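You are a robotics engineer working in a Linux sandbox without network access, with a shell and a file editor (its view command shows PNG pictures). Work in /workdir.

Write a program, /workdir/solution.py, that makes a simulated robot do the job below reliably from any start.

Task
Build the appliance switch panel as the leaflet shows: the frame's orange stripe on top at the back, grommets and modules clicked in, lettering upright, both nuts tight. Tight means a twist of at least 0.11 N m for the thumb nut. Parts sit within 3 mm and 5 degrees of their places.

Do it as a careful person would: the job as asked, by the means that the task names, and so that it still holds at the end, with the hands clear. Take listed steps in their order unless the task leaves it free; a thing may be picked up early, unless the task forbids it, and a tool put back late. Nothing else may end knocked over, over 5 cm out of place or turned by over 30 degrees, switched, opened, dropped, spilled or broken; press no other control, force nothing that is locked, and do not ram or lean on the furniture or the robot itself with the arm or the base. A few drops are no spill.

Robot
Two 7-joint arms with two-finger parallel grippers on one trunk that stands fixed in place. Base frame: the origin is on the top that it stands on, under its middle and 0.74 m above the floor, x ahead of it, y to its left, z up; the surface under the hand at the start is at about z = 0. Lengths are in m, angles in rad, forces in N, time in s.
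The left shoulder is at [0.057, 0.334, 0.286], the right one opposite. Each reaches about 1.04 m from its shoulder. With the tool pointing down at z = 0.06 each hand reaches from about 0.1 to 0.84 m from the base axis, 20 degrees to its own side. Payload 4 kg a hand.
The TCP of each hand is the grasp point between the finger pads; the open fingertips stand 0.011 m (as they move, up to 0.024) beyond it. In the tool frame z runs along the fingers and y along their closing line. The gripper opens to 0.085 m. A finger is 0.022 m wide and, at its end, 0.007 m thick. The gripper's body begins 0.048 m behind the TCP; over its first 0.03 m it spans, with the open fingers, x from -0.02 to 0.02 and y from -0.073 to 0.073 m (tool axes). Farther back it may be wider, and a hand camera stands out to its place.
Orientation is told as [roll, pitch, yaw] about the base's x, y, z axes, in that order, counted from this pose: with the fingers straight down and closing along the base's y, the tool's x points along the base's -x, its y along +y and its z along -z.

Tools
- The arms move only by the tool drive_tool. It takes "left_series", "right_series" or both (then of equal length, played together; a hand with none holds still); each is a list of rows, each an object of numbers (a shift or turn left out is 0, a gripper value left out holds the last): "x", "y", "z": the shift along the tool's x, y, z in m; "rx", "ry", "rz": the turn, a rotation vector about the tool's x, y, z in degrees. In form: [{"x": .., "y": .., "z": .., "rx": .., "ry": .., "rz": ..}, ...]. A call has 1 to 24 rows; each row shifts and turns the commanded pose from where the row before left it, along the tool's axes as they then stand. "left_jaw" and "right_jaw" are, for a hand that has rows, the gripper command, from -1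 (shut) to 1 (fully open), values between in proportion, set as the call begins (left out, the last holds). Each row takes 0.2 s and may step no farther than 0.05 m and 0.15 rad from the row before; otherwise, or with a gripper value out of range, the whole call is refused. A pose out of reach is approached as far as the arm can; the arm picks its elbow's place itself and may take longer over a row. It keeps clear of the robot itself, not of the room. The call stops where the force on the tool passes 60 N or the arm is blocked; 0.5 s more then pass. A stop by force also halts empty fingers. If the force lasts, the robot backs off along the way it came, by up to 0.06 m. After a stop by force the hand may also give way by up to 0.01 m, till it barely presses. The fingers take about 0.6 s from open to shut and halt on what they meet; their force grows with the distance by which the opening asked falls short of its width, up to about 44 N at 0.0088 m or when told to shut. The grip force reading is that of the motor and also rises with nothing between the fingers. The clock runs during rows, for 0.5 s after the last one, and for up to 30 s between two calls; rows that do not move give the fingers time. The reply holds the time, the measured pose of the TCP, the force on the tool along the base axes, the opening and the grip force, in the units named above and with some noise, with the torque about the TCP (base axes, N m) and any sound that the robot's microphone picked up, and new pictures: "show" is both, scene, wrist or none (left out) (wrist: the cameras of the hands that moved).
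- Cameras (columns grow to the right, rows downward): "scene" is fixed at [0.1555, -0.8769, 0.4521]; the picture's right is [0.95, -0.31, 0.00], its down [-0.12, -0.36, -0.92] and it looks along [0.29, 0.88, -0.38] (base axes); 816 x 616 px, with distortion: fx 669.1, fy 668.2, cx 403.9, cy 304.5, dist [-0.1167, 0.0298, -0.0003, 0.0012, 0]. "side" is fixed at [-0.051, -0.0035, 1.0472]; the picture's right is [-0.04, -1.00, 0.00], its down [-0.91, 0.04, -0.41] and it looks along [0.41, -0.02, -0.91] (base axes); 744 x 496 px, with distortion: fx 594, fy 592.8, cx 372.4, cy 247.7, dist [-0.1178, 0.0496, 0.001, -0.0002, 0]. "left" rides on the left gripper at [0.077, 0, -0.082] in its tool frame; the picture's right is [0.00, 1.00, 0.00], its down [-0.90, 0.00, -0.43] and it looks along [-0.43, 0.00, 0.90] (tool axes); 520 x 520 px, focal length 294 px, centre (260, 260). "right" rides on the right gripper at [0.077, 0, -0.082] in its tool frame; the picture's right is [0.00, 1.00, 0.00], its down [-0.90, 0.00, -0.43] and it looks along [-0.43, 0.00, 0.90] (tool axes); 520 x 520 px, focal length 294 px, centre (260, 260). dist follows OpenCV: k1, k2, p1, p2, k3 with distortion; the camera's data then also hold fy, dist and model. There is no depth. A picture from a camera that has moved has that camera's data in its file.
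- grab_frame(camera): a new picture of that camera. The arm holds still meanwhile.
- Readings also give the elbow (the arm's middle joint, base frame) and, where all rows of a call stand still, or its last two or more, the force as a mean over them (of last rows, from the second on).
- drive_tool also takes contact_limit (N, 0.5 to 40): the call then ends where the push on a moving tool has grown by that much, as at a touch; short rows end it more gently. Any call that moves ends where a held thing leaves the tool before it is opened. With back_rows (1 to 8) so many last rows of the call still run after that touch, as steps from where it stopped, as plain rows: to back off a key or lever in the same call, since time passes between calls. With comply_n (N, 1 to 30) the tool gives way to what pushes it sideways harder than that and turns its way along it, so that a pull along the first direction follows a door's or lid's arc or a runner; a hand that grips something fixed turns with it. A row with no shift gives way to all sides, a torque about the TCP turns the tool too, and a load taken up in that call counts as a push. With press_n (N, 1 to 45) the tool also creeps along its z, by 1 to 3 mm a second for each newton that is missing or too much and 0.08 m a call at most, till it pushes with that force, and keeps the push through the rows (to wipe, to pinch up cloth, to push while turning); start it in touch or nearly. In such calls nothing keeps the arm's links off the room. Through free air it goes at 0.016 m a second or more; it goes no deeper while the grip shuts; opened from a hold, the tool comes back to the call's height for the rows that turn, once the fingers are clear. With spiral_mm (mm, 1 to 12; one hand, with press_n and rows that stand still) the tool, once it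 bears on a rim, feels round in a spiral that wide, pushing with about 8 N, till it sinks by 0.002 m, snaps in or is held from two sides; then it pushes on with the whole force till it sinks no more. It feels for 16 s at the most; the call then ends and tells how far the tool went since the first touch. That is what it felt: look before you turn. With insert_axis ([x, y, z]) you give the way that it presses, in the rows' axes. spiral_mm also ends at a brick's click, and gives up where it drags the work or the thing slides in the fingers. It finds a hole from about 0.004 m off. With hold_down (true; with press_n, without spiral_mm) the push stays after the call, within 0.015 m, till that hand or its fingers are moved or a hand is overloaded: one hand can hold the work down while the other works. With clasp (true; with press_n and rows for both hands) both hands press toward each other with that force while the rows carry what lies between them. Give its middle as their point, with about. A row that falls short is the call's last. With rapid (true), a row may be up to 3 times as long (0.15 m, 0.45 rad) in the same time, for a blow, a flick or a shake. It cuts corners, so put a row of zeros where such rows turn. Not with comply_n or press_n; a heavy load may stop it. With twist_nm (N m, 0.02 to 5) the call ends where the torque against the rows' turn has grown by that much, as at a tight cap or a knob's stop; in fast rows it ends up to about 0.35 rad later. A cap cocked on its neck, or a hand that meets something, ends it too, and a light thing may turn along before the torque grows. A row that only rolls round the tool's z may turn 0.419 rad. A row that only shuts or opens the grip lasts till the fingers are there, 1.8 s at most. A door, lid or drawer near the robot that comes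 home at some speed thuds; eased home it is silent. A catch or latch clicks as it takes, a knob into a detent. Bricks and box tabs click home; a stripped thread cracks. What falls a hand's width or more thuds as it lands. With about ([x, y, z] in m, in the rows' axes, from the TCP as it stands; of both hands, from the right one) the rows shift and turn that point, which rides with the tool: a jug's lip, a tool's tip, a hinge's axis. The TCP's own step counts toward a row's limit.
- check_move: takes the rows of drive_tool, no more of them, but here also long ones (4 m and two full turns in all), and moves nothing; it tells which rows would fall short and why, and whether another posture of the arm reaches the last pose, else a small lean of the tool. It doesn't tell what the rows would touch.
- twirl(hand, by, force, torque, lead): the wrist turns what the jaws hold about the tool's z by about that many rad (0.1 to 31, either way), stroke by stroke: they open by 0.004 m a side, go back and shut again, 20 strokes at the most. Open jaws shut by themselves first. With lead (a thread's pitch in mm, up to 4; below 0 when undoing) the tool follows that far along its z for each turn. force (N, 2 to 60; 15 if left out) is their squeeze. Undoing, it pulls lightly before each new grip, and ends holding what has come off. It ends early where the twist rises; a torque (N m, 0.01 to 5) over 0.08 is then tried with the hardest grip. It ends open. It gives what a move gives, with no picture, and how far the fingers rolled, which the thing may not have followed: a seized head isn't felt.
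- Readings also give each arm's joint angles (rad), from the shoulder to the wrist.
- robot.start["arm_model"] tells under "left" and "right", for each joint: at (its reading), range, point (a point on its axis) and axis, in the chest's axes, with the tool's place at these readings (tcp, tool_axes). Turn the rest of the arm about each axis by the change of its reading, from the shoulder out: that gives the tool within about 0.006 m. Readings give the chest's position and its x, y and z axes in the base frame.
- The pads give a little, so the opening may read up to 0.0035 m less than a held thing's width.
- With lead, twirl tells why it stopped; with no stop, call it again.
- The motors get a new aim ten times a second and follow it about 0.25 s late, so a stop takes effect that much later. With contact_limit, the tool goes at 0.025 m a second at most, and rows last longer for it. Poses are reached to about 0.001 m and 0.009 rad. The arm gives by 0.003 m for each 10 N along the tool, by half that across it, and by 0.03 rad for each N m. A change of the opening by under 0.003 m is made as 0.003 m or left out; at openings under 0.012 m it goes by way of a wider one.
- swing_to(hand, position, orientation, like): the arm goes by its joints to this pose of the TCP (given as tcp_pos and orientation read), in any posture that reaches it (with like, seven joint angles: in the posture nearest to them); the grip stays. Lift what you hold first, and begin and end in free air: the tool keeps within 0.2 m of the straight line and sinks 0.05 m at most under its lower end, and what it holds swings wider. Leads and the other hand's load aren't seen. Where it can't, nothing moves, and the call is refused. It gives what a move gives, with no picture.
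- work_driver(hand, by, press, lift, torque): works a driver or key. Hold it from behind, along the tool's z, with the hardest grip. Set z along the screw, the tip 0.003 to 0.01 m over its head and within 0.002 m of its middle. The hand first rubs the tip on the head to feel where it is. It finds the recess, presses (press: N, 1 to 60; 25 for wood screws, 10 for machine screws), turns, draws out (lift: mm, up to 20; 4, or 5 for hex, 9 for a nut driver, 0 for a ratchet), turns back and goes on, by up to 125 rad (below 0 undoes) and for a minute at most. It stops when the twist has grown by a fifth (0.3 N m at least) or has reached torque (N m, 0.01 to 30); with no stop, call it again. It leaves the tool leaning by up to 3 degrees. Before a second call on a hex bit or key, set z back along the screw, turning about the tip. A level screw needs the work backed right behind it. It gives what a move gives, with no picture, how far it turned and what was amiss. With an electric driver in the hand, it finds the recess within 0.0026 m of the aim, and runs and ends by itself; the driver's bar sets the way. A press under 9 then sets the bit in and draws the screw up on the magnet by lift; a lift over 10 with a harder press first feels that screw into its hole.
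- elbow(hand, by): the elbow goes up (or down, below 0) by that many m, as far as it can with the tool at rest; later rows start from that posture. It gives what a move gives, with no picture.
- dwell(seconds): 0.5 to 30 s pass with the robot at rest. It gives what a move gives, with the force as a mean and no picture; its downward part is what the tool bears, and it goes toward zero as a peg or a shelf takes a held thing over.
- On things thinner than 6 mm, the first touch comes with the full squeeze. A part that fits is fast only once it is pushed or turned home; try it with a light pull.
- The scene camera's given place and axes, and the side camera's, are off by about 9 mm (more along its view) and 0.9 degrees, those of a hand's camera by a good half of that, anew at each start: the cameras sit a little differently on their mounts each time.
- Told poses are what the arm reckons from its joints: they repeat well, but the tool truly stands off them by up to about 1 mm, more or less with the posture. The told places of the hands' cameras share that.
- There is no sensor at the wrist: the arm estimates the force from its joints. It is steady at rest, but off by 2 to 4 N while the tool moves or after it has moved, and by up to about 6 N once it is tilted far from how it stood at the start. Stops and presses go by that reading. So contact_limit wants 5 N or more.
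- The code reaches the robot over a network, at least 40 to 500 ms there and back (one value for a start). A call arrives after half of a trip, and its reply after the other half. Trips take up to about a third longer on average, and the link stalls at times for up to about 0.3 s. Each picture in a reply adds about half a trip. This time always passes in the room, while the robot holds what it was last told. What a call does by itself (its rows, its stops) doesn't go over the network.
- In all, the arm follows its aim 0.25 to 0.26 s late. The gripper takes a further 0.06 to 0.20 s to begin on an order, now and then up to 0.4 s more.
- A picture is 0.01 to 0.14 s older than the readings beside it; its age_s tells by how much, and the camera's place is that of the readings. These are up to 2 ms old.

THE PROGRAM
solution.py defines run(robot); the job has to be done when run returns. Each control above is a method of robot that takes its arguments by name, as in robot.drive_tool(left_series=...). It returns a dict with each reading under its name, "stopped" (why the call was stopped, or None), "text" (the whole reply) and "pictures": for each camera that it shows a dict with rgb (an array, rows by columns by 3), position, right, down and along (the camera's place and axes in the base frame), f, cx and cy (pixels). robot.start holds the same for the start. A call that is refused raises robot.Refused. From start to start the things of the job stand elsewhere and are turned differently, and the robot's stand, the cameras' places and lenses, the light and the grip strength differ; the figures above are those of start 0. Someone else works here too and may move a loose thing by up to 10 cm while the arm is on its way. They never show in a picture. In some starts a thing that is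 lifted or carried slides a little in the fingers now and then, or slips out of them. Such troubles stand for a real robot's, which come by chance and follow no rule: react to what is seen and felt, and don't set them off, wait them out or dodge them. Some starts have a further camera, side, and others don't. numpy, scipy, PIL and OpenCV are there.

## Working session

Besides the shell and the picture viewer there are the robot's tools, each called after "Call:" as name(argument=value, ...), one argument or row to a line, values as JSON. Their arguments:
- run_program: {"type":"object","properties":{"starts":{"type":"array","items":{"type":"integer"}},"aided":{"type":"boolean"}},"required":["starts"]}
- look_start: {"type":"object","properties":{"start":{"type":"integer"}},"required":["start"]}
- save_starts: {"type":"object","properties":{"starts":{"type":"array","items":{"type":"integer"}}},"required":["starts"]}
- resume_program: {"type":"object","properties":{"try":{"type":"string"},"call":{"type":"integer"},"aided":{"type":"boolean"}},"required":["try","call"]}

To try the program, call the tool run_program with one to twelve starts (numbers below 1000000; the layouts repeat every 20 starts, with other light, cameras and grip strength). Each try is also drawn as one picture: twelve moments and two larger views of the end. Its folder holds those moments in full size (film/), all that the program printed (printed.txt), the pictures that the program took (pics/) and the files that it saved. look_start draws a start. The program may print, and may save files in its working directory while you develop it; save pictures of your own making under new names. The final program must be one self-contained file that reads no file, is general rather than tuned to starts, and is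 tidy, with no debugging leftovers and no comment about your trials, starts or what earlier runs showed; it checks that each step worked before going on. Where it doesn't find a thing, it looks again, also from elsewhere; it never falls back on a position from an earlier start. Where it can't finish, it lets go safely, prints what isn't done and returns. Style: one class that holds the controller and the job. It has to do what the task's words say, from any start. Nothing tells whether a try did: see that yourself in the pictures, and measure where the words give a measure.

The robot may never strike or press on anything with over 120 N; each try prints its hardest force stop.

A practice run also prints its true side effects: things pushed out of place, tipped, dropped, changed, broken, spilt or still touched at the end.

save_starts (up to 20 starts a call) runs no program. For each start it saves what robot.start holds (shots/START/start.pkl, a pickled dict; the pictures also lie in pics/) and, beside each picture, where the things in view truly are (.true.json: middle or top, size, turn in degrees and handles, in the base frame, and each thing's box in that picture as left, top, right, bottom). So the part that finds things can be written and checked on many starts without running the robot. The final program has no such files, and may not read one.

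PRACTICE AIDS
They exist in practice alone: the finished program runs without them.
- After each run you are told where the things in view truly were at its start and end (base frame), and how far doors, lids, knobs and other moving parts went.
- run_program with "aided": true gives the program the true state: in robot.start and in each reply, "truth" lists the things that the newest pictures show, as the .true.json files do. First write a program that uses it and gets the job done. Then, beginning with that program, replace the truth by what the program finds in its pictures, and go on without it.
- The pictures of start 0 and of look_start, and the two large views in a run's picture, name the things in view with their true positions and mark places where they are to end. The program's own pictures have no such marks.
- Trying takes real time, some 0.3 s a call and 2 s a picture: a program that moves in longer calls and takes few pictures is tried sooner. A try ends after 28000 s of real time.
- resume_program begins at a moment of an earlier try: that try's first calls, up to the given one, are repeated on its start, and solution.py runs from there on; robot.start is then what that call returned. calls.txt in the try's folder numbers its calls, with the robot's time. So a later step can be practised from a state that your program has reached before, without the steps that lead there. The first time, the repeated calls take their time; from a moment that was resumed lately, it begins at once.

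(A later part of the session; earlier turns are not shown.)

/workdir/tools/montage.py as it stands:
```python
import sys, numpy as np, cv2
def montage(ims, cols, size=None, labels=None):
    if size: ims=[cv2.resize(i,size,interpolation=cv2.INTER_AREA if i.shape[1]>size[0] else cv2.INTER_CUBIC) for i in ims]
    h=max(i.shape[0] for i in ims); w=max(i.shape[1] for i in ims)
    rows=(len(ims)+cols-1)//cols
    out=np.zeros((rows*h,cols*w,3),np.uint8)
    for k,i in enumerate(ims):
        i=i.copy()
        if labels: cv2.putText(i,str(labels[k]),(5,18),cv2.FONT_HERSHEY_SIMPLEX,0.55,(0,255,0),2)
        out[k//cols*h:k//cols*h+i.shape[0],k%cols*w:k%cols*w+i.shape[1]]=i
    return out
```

View /workdir/view/side0.png

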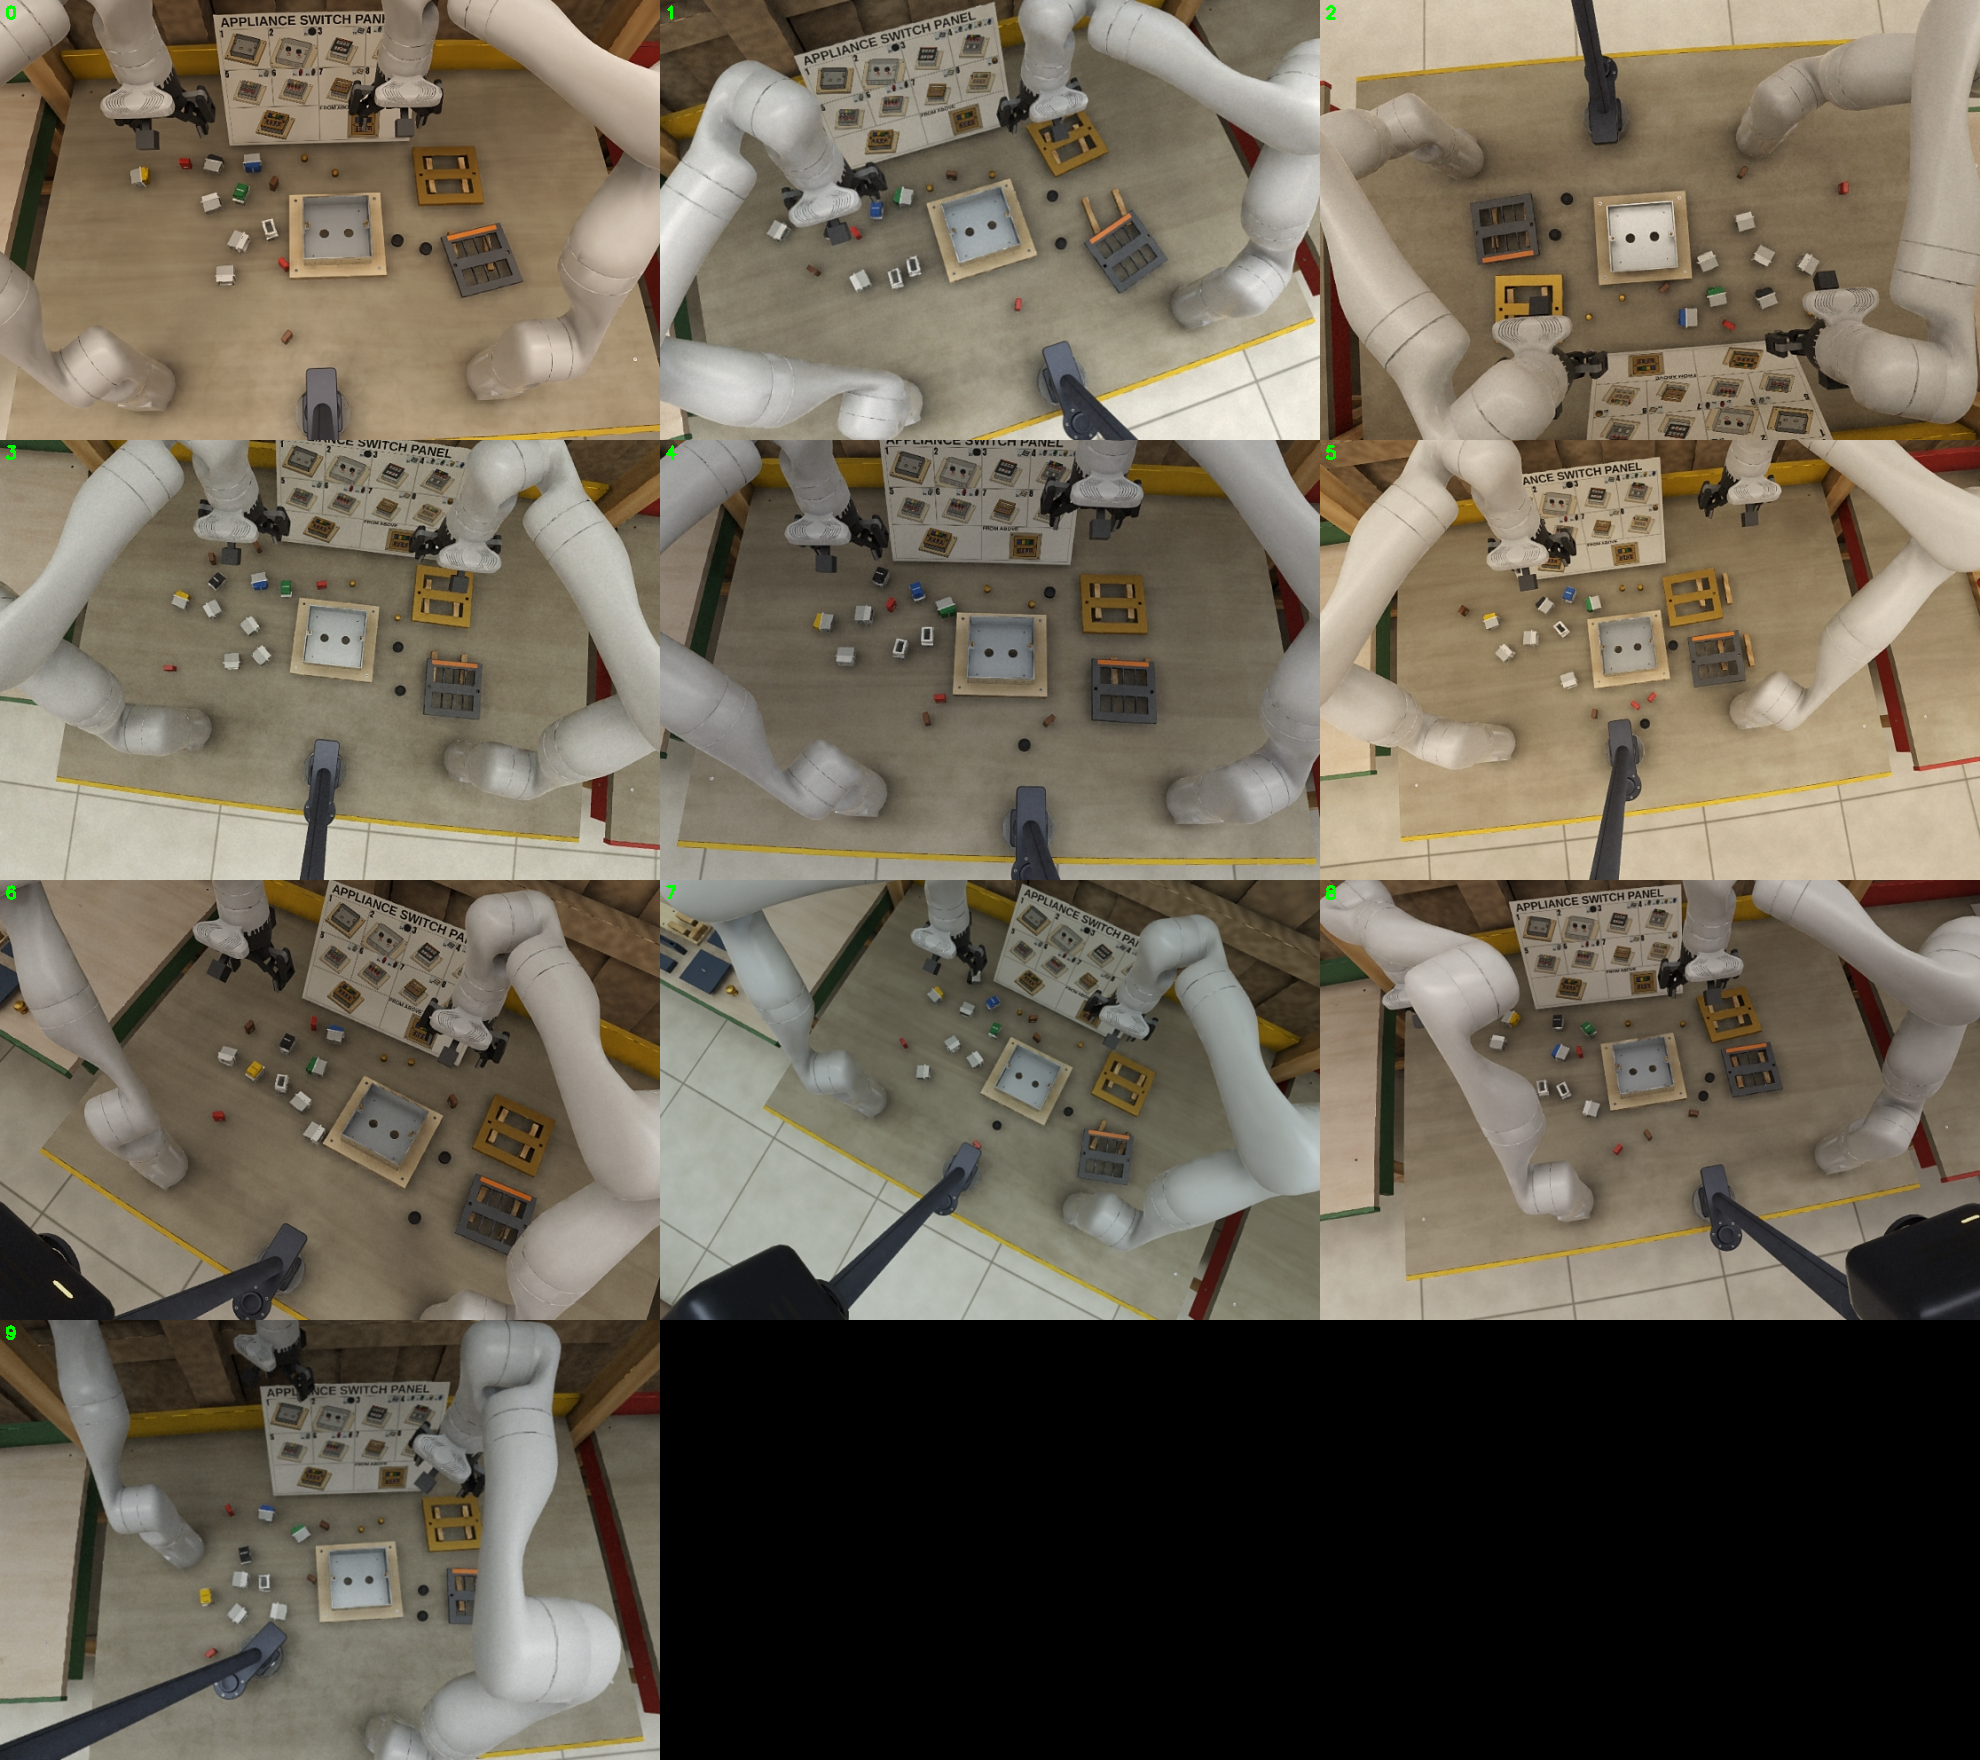

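View /workdir/view/side10.png

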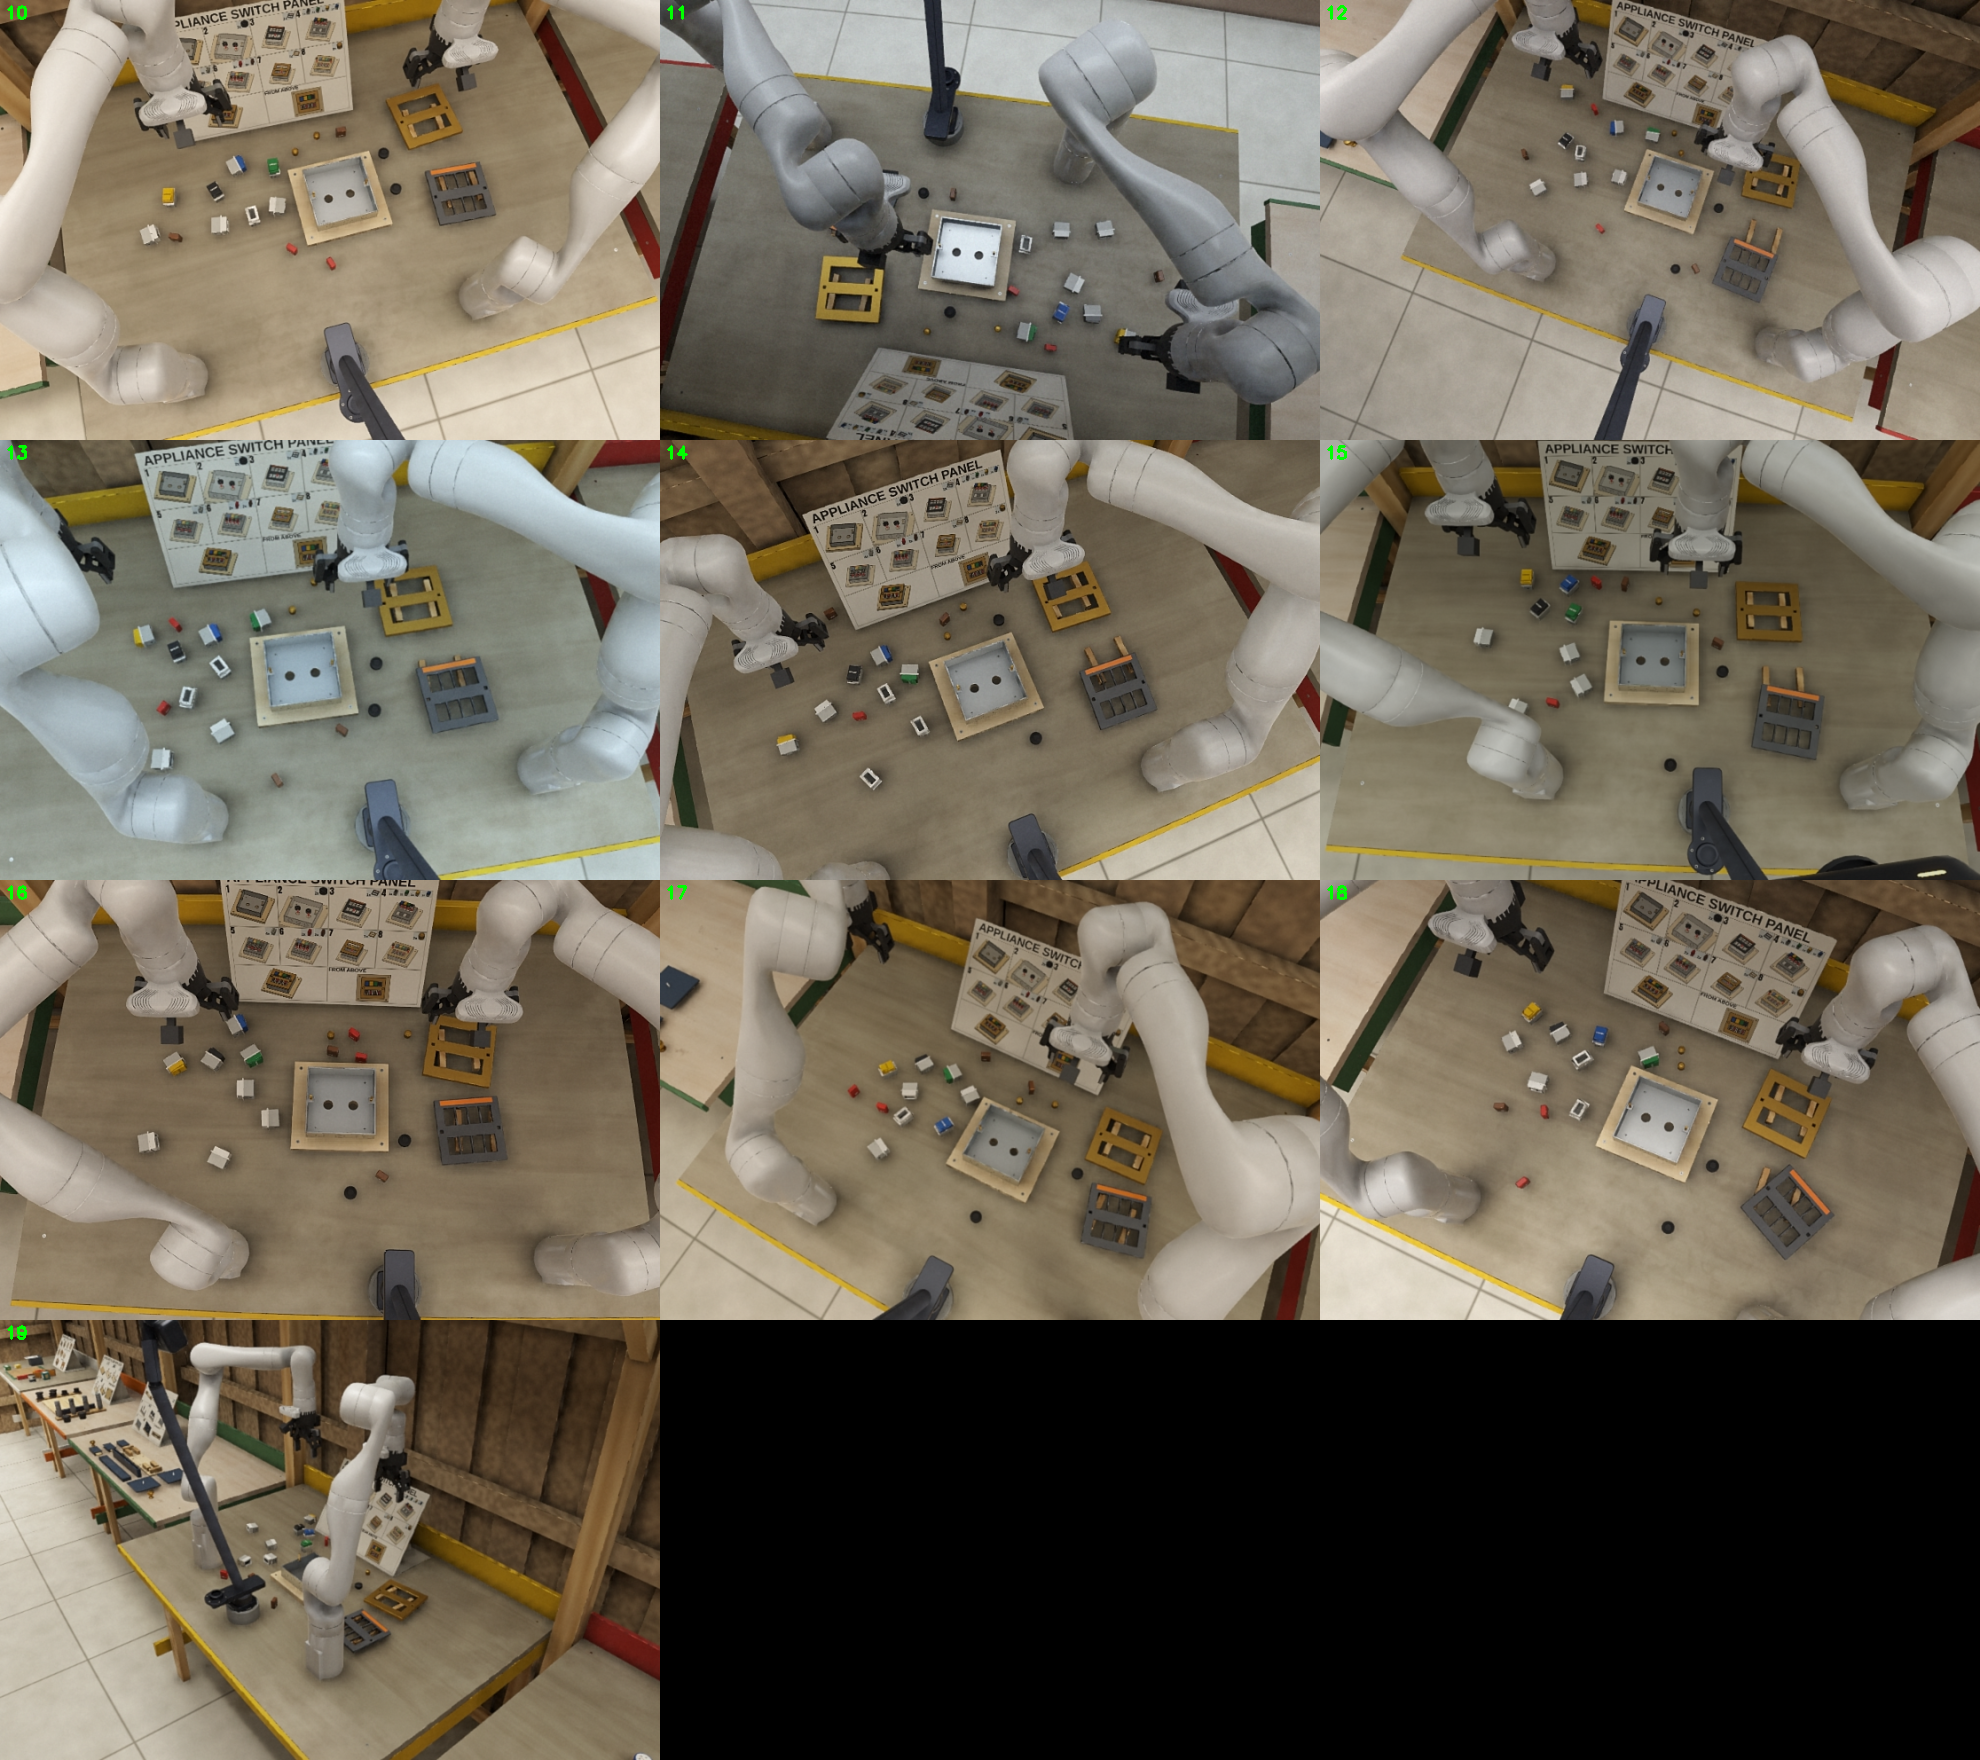

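```bash
cd /workdir; cat > tools/base.py <<'E'
import numpy as np, cv2, pickle, time
from scipy.spatial.transform import Rotation as Rot
R0=np.diag([-1.,1,-1])
def rpy(r,p,y): return Rot.from_euler('xyz',[r,p,y]).as_matrix()@R0
def to_rpy(R): return Rot.from_matrix(R@R0).as_euler('xyz')
CAM_P=np.array([0.077,0,-0.082]); CAM_A=np.array([-0.4305,0,0.9026])
class X:
    def __init__(s,robot):
        s.r=robot; s.last=robot.start; s.log=[]
    def pose(s,h):
        return np.array(s.last[h+'_tcp_pos'],float), rpy(*s.last[h+'_orientation'])
    def rows(s,p0,Ra,p1,Rb,step=0.045,turn=0.14):
        rv=Rot.from_matrix(Ra.T@Rb).as_rotvec()
        n=int(max(1,np.ceil(np.linalg.norm(p1-p0)/step),np.ceil(np.linalg.norm(rv)/turn)))
        out=[];R=Ra
        for i in range(n):
            d=R.T@(p1-p0)/n; r=np.degrees(rv/n)
            out.append(dict(x=d[0],y=d[1],z=d[2],rx=r[0],ry=r[1],rz=r[2]))
            R=R@Rot.from_rotvec(rv/n).as_matrix()
        return [{k:float(v) for k,v in r.items()} for r in out]
    def drive(s,h,rows,jaw=None,**kw):
        a={h+'_series':rows}
        if jaw is not None: a[h+'_jaw']=float(np.clip(jaw/0.085*2-1,-1,1))
        s.last=s.r.drive_tool(**a,**kw); return s.last
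    def go(s,h,p,R=None,jaw=None,step=0.045,hold=0,**kw):
        p0,Ra=s.pose(h)
        if R is None: R=Ra
        rows=s.rows(p0,Ra,np.array(p,float),R,step)+[{'x':0.}]*hold
        while rows:
            s.drive(h,rows[:24],jaw,**kw); rows=rows[24:]
            if s.last['stopped']: print('STOP',s.last['stopped']); break
        return s.last
    def look(s,h,target,dist,R,name=None,jaw=None):
        cam=np.array(target)-R@CAM_A*dist
        s.go(h,cam-R@CAM_P,R,jaw=jaw,hold=1)
        return s.grab(h,name)
    def grab(s,h,name=None):
        r=s.r.grab_frame(camera=h)
        p=r['pictures'][h]
        s.log.append(dict(name=name,cam=h,pic=p,read={k:v for k,v in s.last.items() if k!='pictures'},truth=r.get('truth')))
        return p
    def save(s,n='log.pkl'):
        pickle.dump(s.log,open(n,'wb'))
E
cat > solution.py <<'E'
import sys; sys.path.insert(0,'/workdir/tools')
from base import *
def run(robot):
    x=X(robot)
    print(robot.start.keys()); print(robot.start.get('truth'))
    x.go('left',[0.35,0.35,0.3])
    print(x.last['text'])
    R=rpy(0,-0.5,0)
    x.go('right',[0.4,0,0.3],R)
    x.look('right',[0.66,0.0,0.12],0.33,R,'leaflet')
    print(x.last['text'])
    r=robot.grab_frame(camera='right'); print(r.keys(), r['text'])
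    for y in (0.1,0,-0.1):
        for t in ([0.72,y,0.22],[0.66,y,0.13],[0.61,y,0.05]):
            x.look('right',t,0.2,R,'leaflet')
    x.go('right',[0.4,0,0.3],R)
    for R in (rpy(0,0.44,0),rpy(0,0,0),rpy(0,0,1.4)):
        x.look('right',[0.35,-0.03,0.04],0.2,R,'box')
    for R in (rpy(0,0.44,0),rpy(0,-0.3,0)):
        x.look('right',[0.297,-0.343,0.02],0.2,R,'frame')
        x.look('right',[0.5,-0.295,0.02],0.2,R,'cover')
    x.save()
E
```

```text
(no output)
```

Call:
run_program(
  starts=[0],
  aided=true,
)

```text
start 0: the program ran to its end; ended at 38 s after 38 calls; force stops 0; side effects: none; picture: runs/002_start0/film.png
truly, at the start (base frame, m): grid frame middle [0.297, -0.343, 0.018], turned -78.0 degrees; brown fuse carrier middle [0.148, 0.066, 0.016], turned 52.0 degrees; red fuse carrier middle [0.299, 0.072, 0.016], turned 131.0 degrees; brown fuse carrier middle [0.49, 0.094, 0.016], turned 65.0 degrees; red fuse carrier middle [0.548, 0.296, 0.016], turned -3.0 degrees; brass cover plate middle [0.5, -0.295, 0.017], turned -90.0 degrees; cable grommet middle [0.349, -0.17, 0.009], turned -145.0 degrees; cable grommet middle [0.328, -0.229, 0.009], turned 110.0 degrees; blue rocker module middle [0.545, 0.144, 0.012], turned 5.0 degrees; fuse module middle [0.378, 0.101, 0.018], turned -72.0 degrees; yellow rocker module middle [0.519, 0.397, 0.012], turned 102.0 degrees; fuse module middle [0.354, 0.167, 0.012], turned 67.0 degrees; green rocker module middle [0.464, 0.165, 0.02], turned -109.0 degrees; fuse module middle [0.28, 0.193, 0.012], turned 1.0 degrees; black rocker module middle [0.546, 0.231, 0.012], turned 165.0 degrees; fuse module middle [0.446, 0.231, 0.012], turned -164.0 degrees
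truly, at the end (base frame, m): grid frame middle [0.297, -0.343, 0.018], turned -78.0 degrees; brown fuse carrier middle [0.148, 0.066, 0.016], turned 52.0 degrees; red fuse carrier middle [0.299, 0.072, 0.016], turned 131.0 degrees; brown fuse carrier middle [0.49, 0.094, 0.016], turned 65.0 degrees; red fuse carrier middle [0.548, 0.296, 0.016], turned -3.0 degrees; brass cover plate middle [0.5, -0.295, 0.017], turned -90.0 degrees; cable grommet middle [0.349, -0.17, 0.009], turned -145.0 degrees; cable grommet middle [0.328, -0.229, 0.009], turned 110.0 degrees; blue rocker module middle [0.545, 0.144, 0.012], turned 5.0 degrees; fuse module middle [0.378, 0.101, 0.018], turned -72.0 degrees; yellow rocker module middle [0.519, 0.397, 0.012], turned 102.0 degrees; fuse module middle [0.354, 0.167, 0.012], turned 67.0 degrees; green rocker module middle [0.464, 0.165, 0.02], turned -109.0 degrees; fuse module middle [0.28, 0.193, 0.012], turned 1.0 degrees; black rocker module middle [0.546, 0.231, 0.012], turned 165.0 degrees; fuse module middle [0.446, 0.231, 0.012], turned -164.0 degrees
5, 0.042, 0.04], 'yaw': 102.0, 'tilt': 86, 'foot_top_z': [-0.002, 0.026]}, {'name': 'fuse module', 'centre': [0.354, 0.167, 0.012], 'size': [0.025, 0.042, 0.036], 'yaw': 67.0, 'tilt': 86, 'foot_top_z': [-0.002, 0.026]}, {'name': 'green rocker module', 'centre': [0.464, 0.165, 0.02], 'size': [0.025, 0.042, 0.04], 'yaw': -109.0, 'tilt': 0, 'foot_top_z': [0.0, 0.041]}, {'name': 'fuse module', 'centre': [0.28, 0.193, 0.012], 'size': [0.025, 0.042, 0.036], 'yaw': 1.0, 'tilt': 86, 'foot_top_z': [-0.002, 0.026]}, {'name': 'black rocker module', 'centre': [0.546, 0.231, 0.012], 'size': [0.025, 0.042, 0.04], 'yaw': 165.0, 'tilt': 86, 'foot_top_z': [-0.002, 0.026]}, {'name': 'fuse module',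 'centre': [0.446, 0.231, 0.012], 'size': [0.025, 0.042, 0.036], 'yaw': -164.0, 'tilt': 86, 'foot_top_z': [-0.002, 0.026]}]
time: 1.5
left_tcp_pos: [0.3496, 0.3494, 0.3]
left_orientation: [-0.003, -0.002, -0.002]
left_contact_force: [-0.8, -0.1, 0.2]
left_wrist_torque: [0.06, -0.15, 0.03]
left_gripper_width: 0.0852
left_grip_force: 0.1
left_joint angles: [-1.407, 0.389, -1.73, 1.88, 0.393, 1.342, 2.714]
left_elbow: [0.073, 0.4839, 0.6769]
right_tcp_pos: [0.4414, -0.1294, 0.3199]
right_orientation: [0.0, 0.0, 0.0]
right_contact_force: [-0.1, 0.2, 0.1]
right_wrist_torque: [-0.03, -0.03, -0.01]
right_gripper_width: 0.0852
right_grip_force: 0.0
right_joint angles: [0.026, 0.367, -0.663, 1.447, 0.225, 1.405, 2.447]
right_elbow: [0.2069, -0.3329, 0.68]
left joints allow a turn about the tool's z of: [1.222, -6.283]
chest position: [0.0002, 0.0001, 0.2859]
chest axes: [[1.0, 0.0001, 0.0], [-0.0001, 1.0, 0.0], [0.0, 0.0, 1.0]]
time: 4.3
left_tcp_pos: [0.3497, 0.3495, 0.2999]
left_orientation: [-0.001, -0.002, -0.002]
left_contact_force: [-0.8, 0.0, 0.2]
left_wrist_torque: [0.06, -0.15, 0.03]
left_gripper_width: 0.0852
left_grip_force: 0.0
left_joint angles: [-1.405, 0.389, -1.728, 1.88, 0.393, 1.342, 2.714]
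left_elbow: [0.073, 0.484, 0.6782]
right_tcp_pos: [0.4997, 0.0004, 0.2775]
right_orientation: [-0.002, -0.499, 0.004]
right_contact_force: [-2.0, 0.7, -1.2]
right_wrist_torque: [-0.13, -0.41, 0.07]
right_gripper_width: 0.0852
right_grip_force: 0.0
right_joint angles: [0.576, 0.405, -0.387, 1.606, 0.684, 0.942, 1.881]
right_elbow: [0.2011, -0.246, 0.673]
right joints allow a turn about the tool's z of: [6.283, -1.396]
chest position: [0.0002, 0.0001, 0.2859]
chest axes: [[1.0, 0.0, 0.0], [0.0, 1.0, 0.0], [0.0, 0.0, 1.0]]
dict_keys(['stopped', 'text', 'taken', 'truth', 'pictures']) taken
```

```bash
cd /workdir; ls runs/002_start0 runs/002_start0/pics | head -80; cat runs/002_start0/calls.txt | head -20; head -c 1500 runs/002_start0/printed.txt; python3 - <<'E'
import sys; sys.path.insert(0,'tools')
from montage import *
import pickle
L=pickle.load(open('runs/002_start0/log.pkl','rb'))
ims=[cv2.cvtColor(cv2.rotate(l['pic']['rgb'],cv2.ROTATE_180),cv2.COLOR_RGB2BGR) for l in L]
cv2.imwrite('view/a.png',montage(ims[1:10],3))
cv2.imwrite('view/b.png',montage(ims[10:]+ims[:1],4))
E
```

```text
runs/002_start0:
calls.txt
film
film.png
log.pkl
pics
printed.txt
solution.py

runs/002_start0/pics:
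000_left.json
000_left.png
000_right.json
000_right.png
000_scene.json
000_scene.png
000_side.json
000_side.png
004_right.json
004_right.png
005_right.json
005_right.png
008_right.json
008_right.png
010_right.json
010_right.png
012_right.json
012_right.png
015_right.json
015_right.png
017_right.json
017_right.png
019_right.json
019_right.png
022_right.json
022_right.png
024_right.json
024_right.png
026_right.json
026_right.png
030_right.json
030_right.png
032_right.json
032_right.png
035_right.json
035_right.png
037_right.json
037_right.png
040_right.json
040_right.png
042_right.json
042_right.png
044_right.json
044_right.png
1 1.5 s drive_tool
2 3.0 s drive_tool
3 4.3 s drive_tool
4 4.4 s grab_frame
5 4.5 s grab_frame
6 6.4 s drive_tool
7 6.5 s grab_frame
8 7.9 s drive_tool
9 8.0 s grab_frame
10 9.4 s drive_tool
11 9.5 s grab_frame
12 11.5 s drive_tool
13 11.7 s grab_frame
14 13.1 s drive_tool
15 13.2 s grab_frame
16 14.6 s drive_tool
17 14.7 s grab_frame
18 16.7 s drive_tool
19 16.8 s grab_frame
20 18.2 s drive_tool
dict_keys(['stopped', 'text', 'time', 'left_tcp_pos', 'left_orientation', 'left_contact_force', 'left_wrist_torque', 'left_gripper_width', 'left_grip_force', 'left_joint angles', 'left_elbow', 'right_tcp_pos', 'right_orientation', 'right_contact_force', 'right_wrist_torque', 'right_gripper_width', 'right_grip_force', 'right_joint angles', 'right_elbow', 'chest position', 'chest axes', 'truth', 'pictures', 'arm_model'])
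[{'name': 'grid frame', 'centre': [0.297, -0.343, 0.018], 'size': [0.137, 0.137, 0.008], 'yaw': -78.0, 'tilt': 0, 'foot_top_z': [0.014, 0.022]}, {'name': 'brown fuse carrier', 'centre': [0.148, 0.066, 0.016], 'size': [0.012, 0.024, 0.031], 'yaw': 52.0, 'tilt': 0, 'foot_top_z': [0.0, 0.031]}, {'name': 'red fuse carrier', 'centre': [0.299, 0.072, 0.016], 'size': [0.012, 0.024, 0.031], 'yaw': 131.0, 'tilt': 0, 'foot_top_z': [0.0, 0.031]}, {'name': 'brown fuse carrier', 'centre': [0.49, 0.094, 0.016], 'size': [0.012, 0.024, 0.031], 'yaw': 65.0, 'tilt': 0, 'foot_top_z': [0.0, 0.031]}, {'name': 'red fuse carrier', 'centre': [0.548, 0.296, 0.016], 'size': [0.012, 0.024, 0.031], 'yaw': -3.0, 'tilt': 0, 'foot_top_z': [0.0, 0.031]}, {'name': 'brass cover plate', 'centre': [0.5, -0.295, 0.017], 'size': [0.146, 0.146, 0.011], 'yaw': -90.0, 'tilt': 0, 'foot_top_z': [0.012, 0.023]}, {'name': 'cable grommet', 'centre': [0.349, -0.17, 0.009], 'size': [0.026, 0.026, 0.018], 'yaw': -145.0, 'tilt': 0, 'foot_top_z': [0.0, 0.018]}, {'name': 'cable grommet', 'centre': [0.328, -0.229
```

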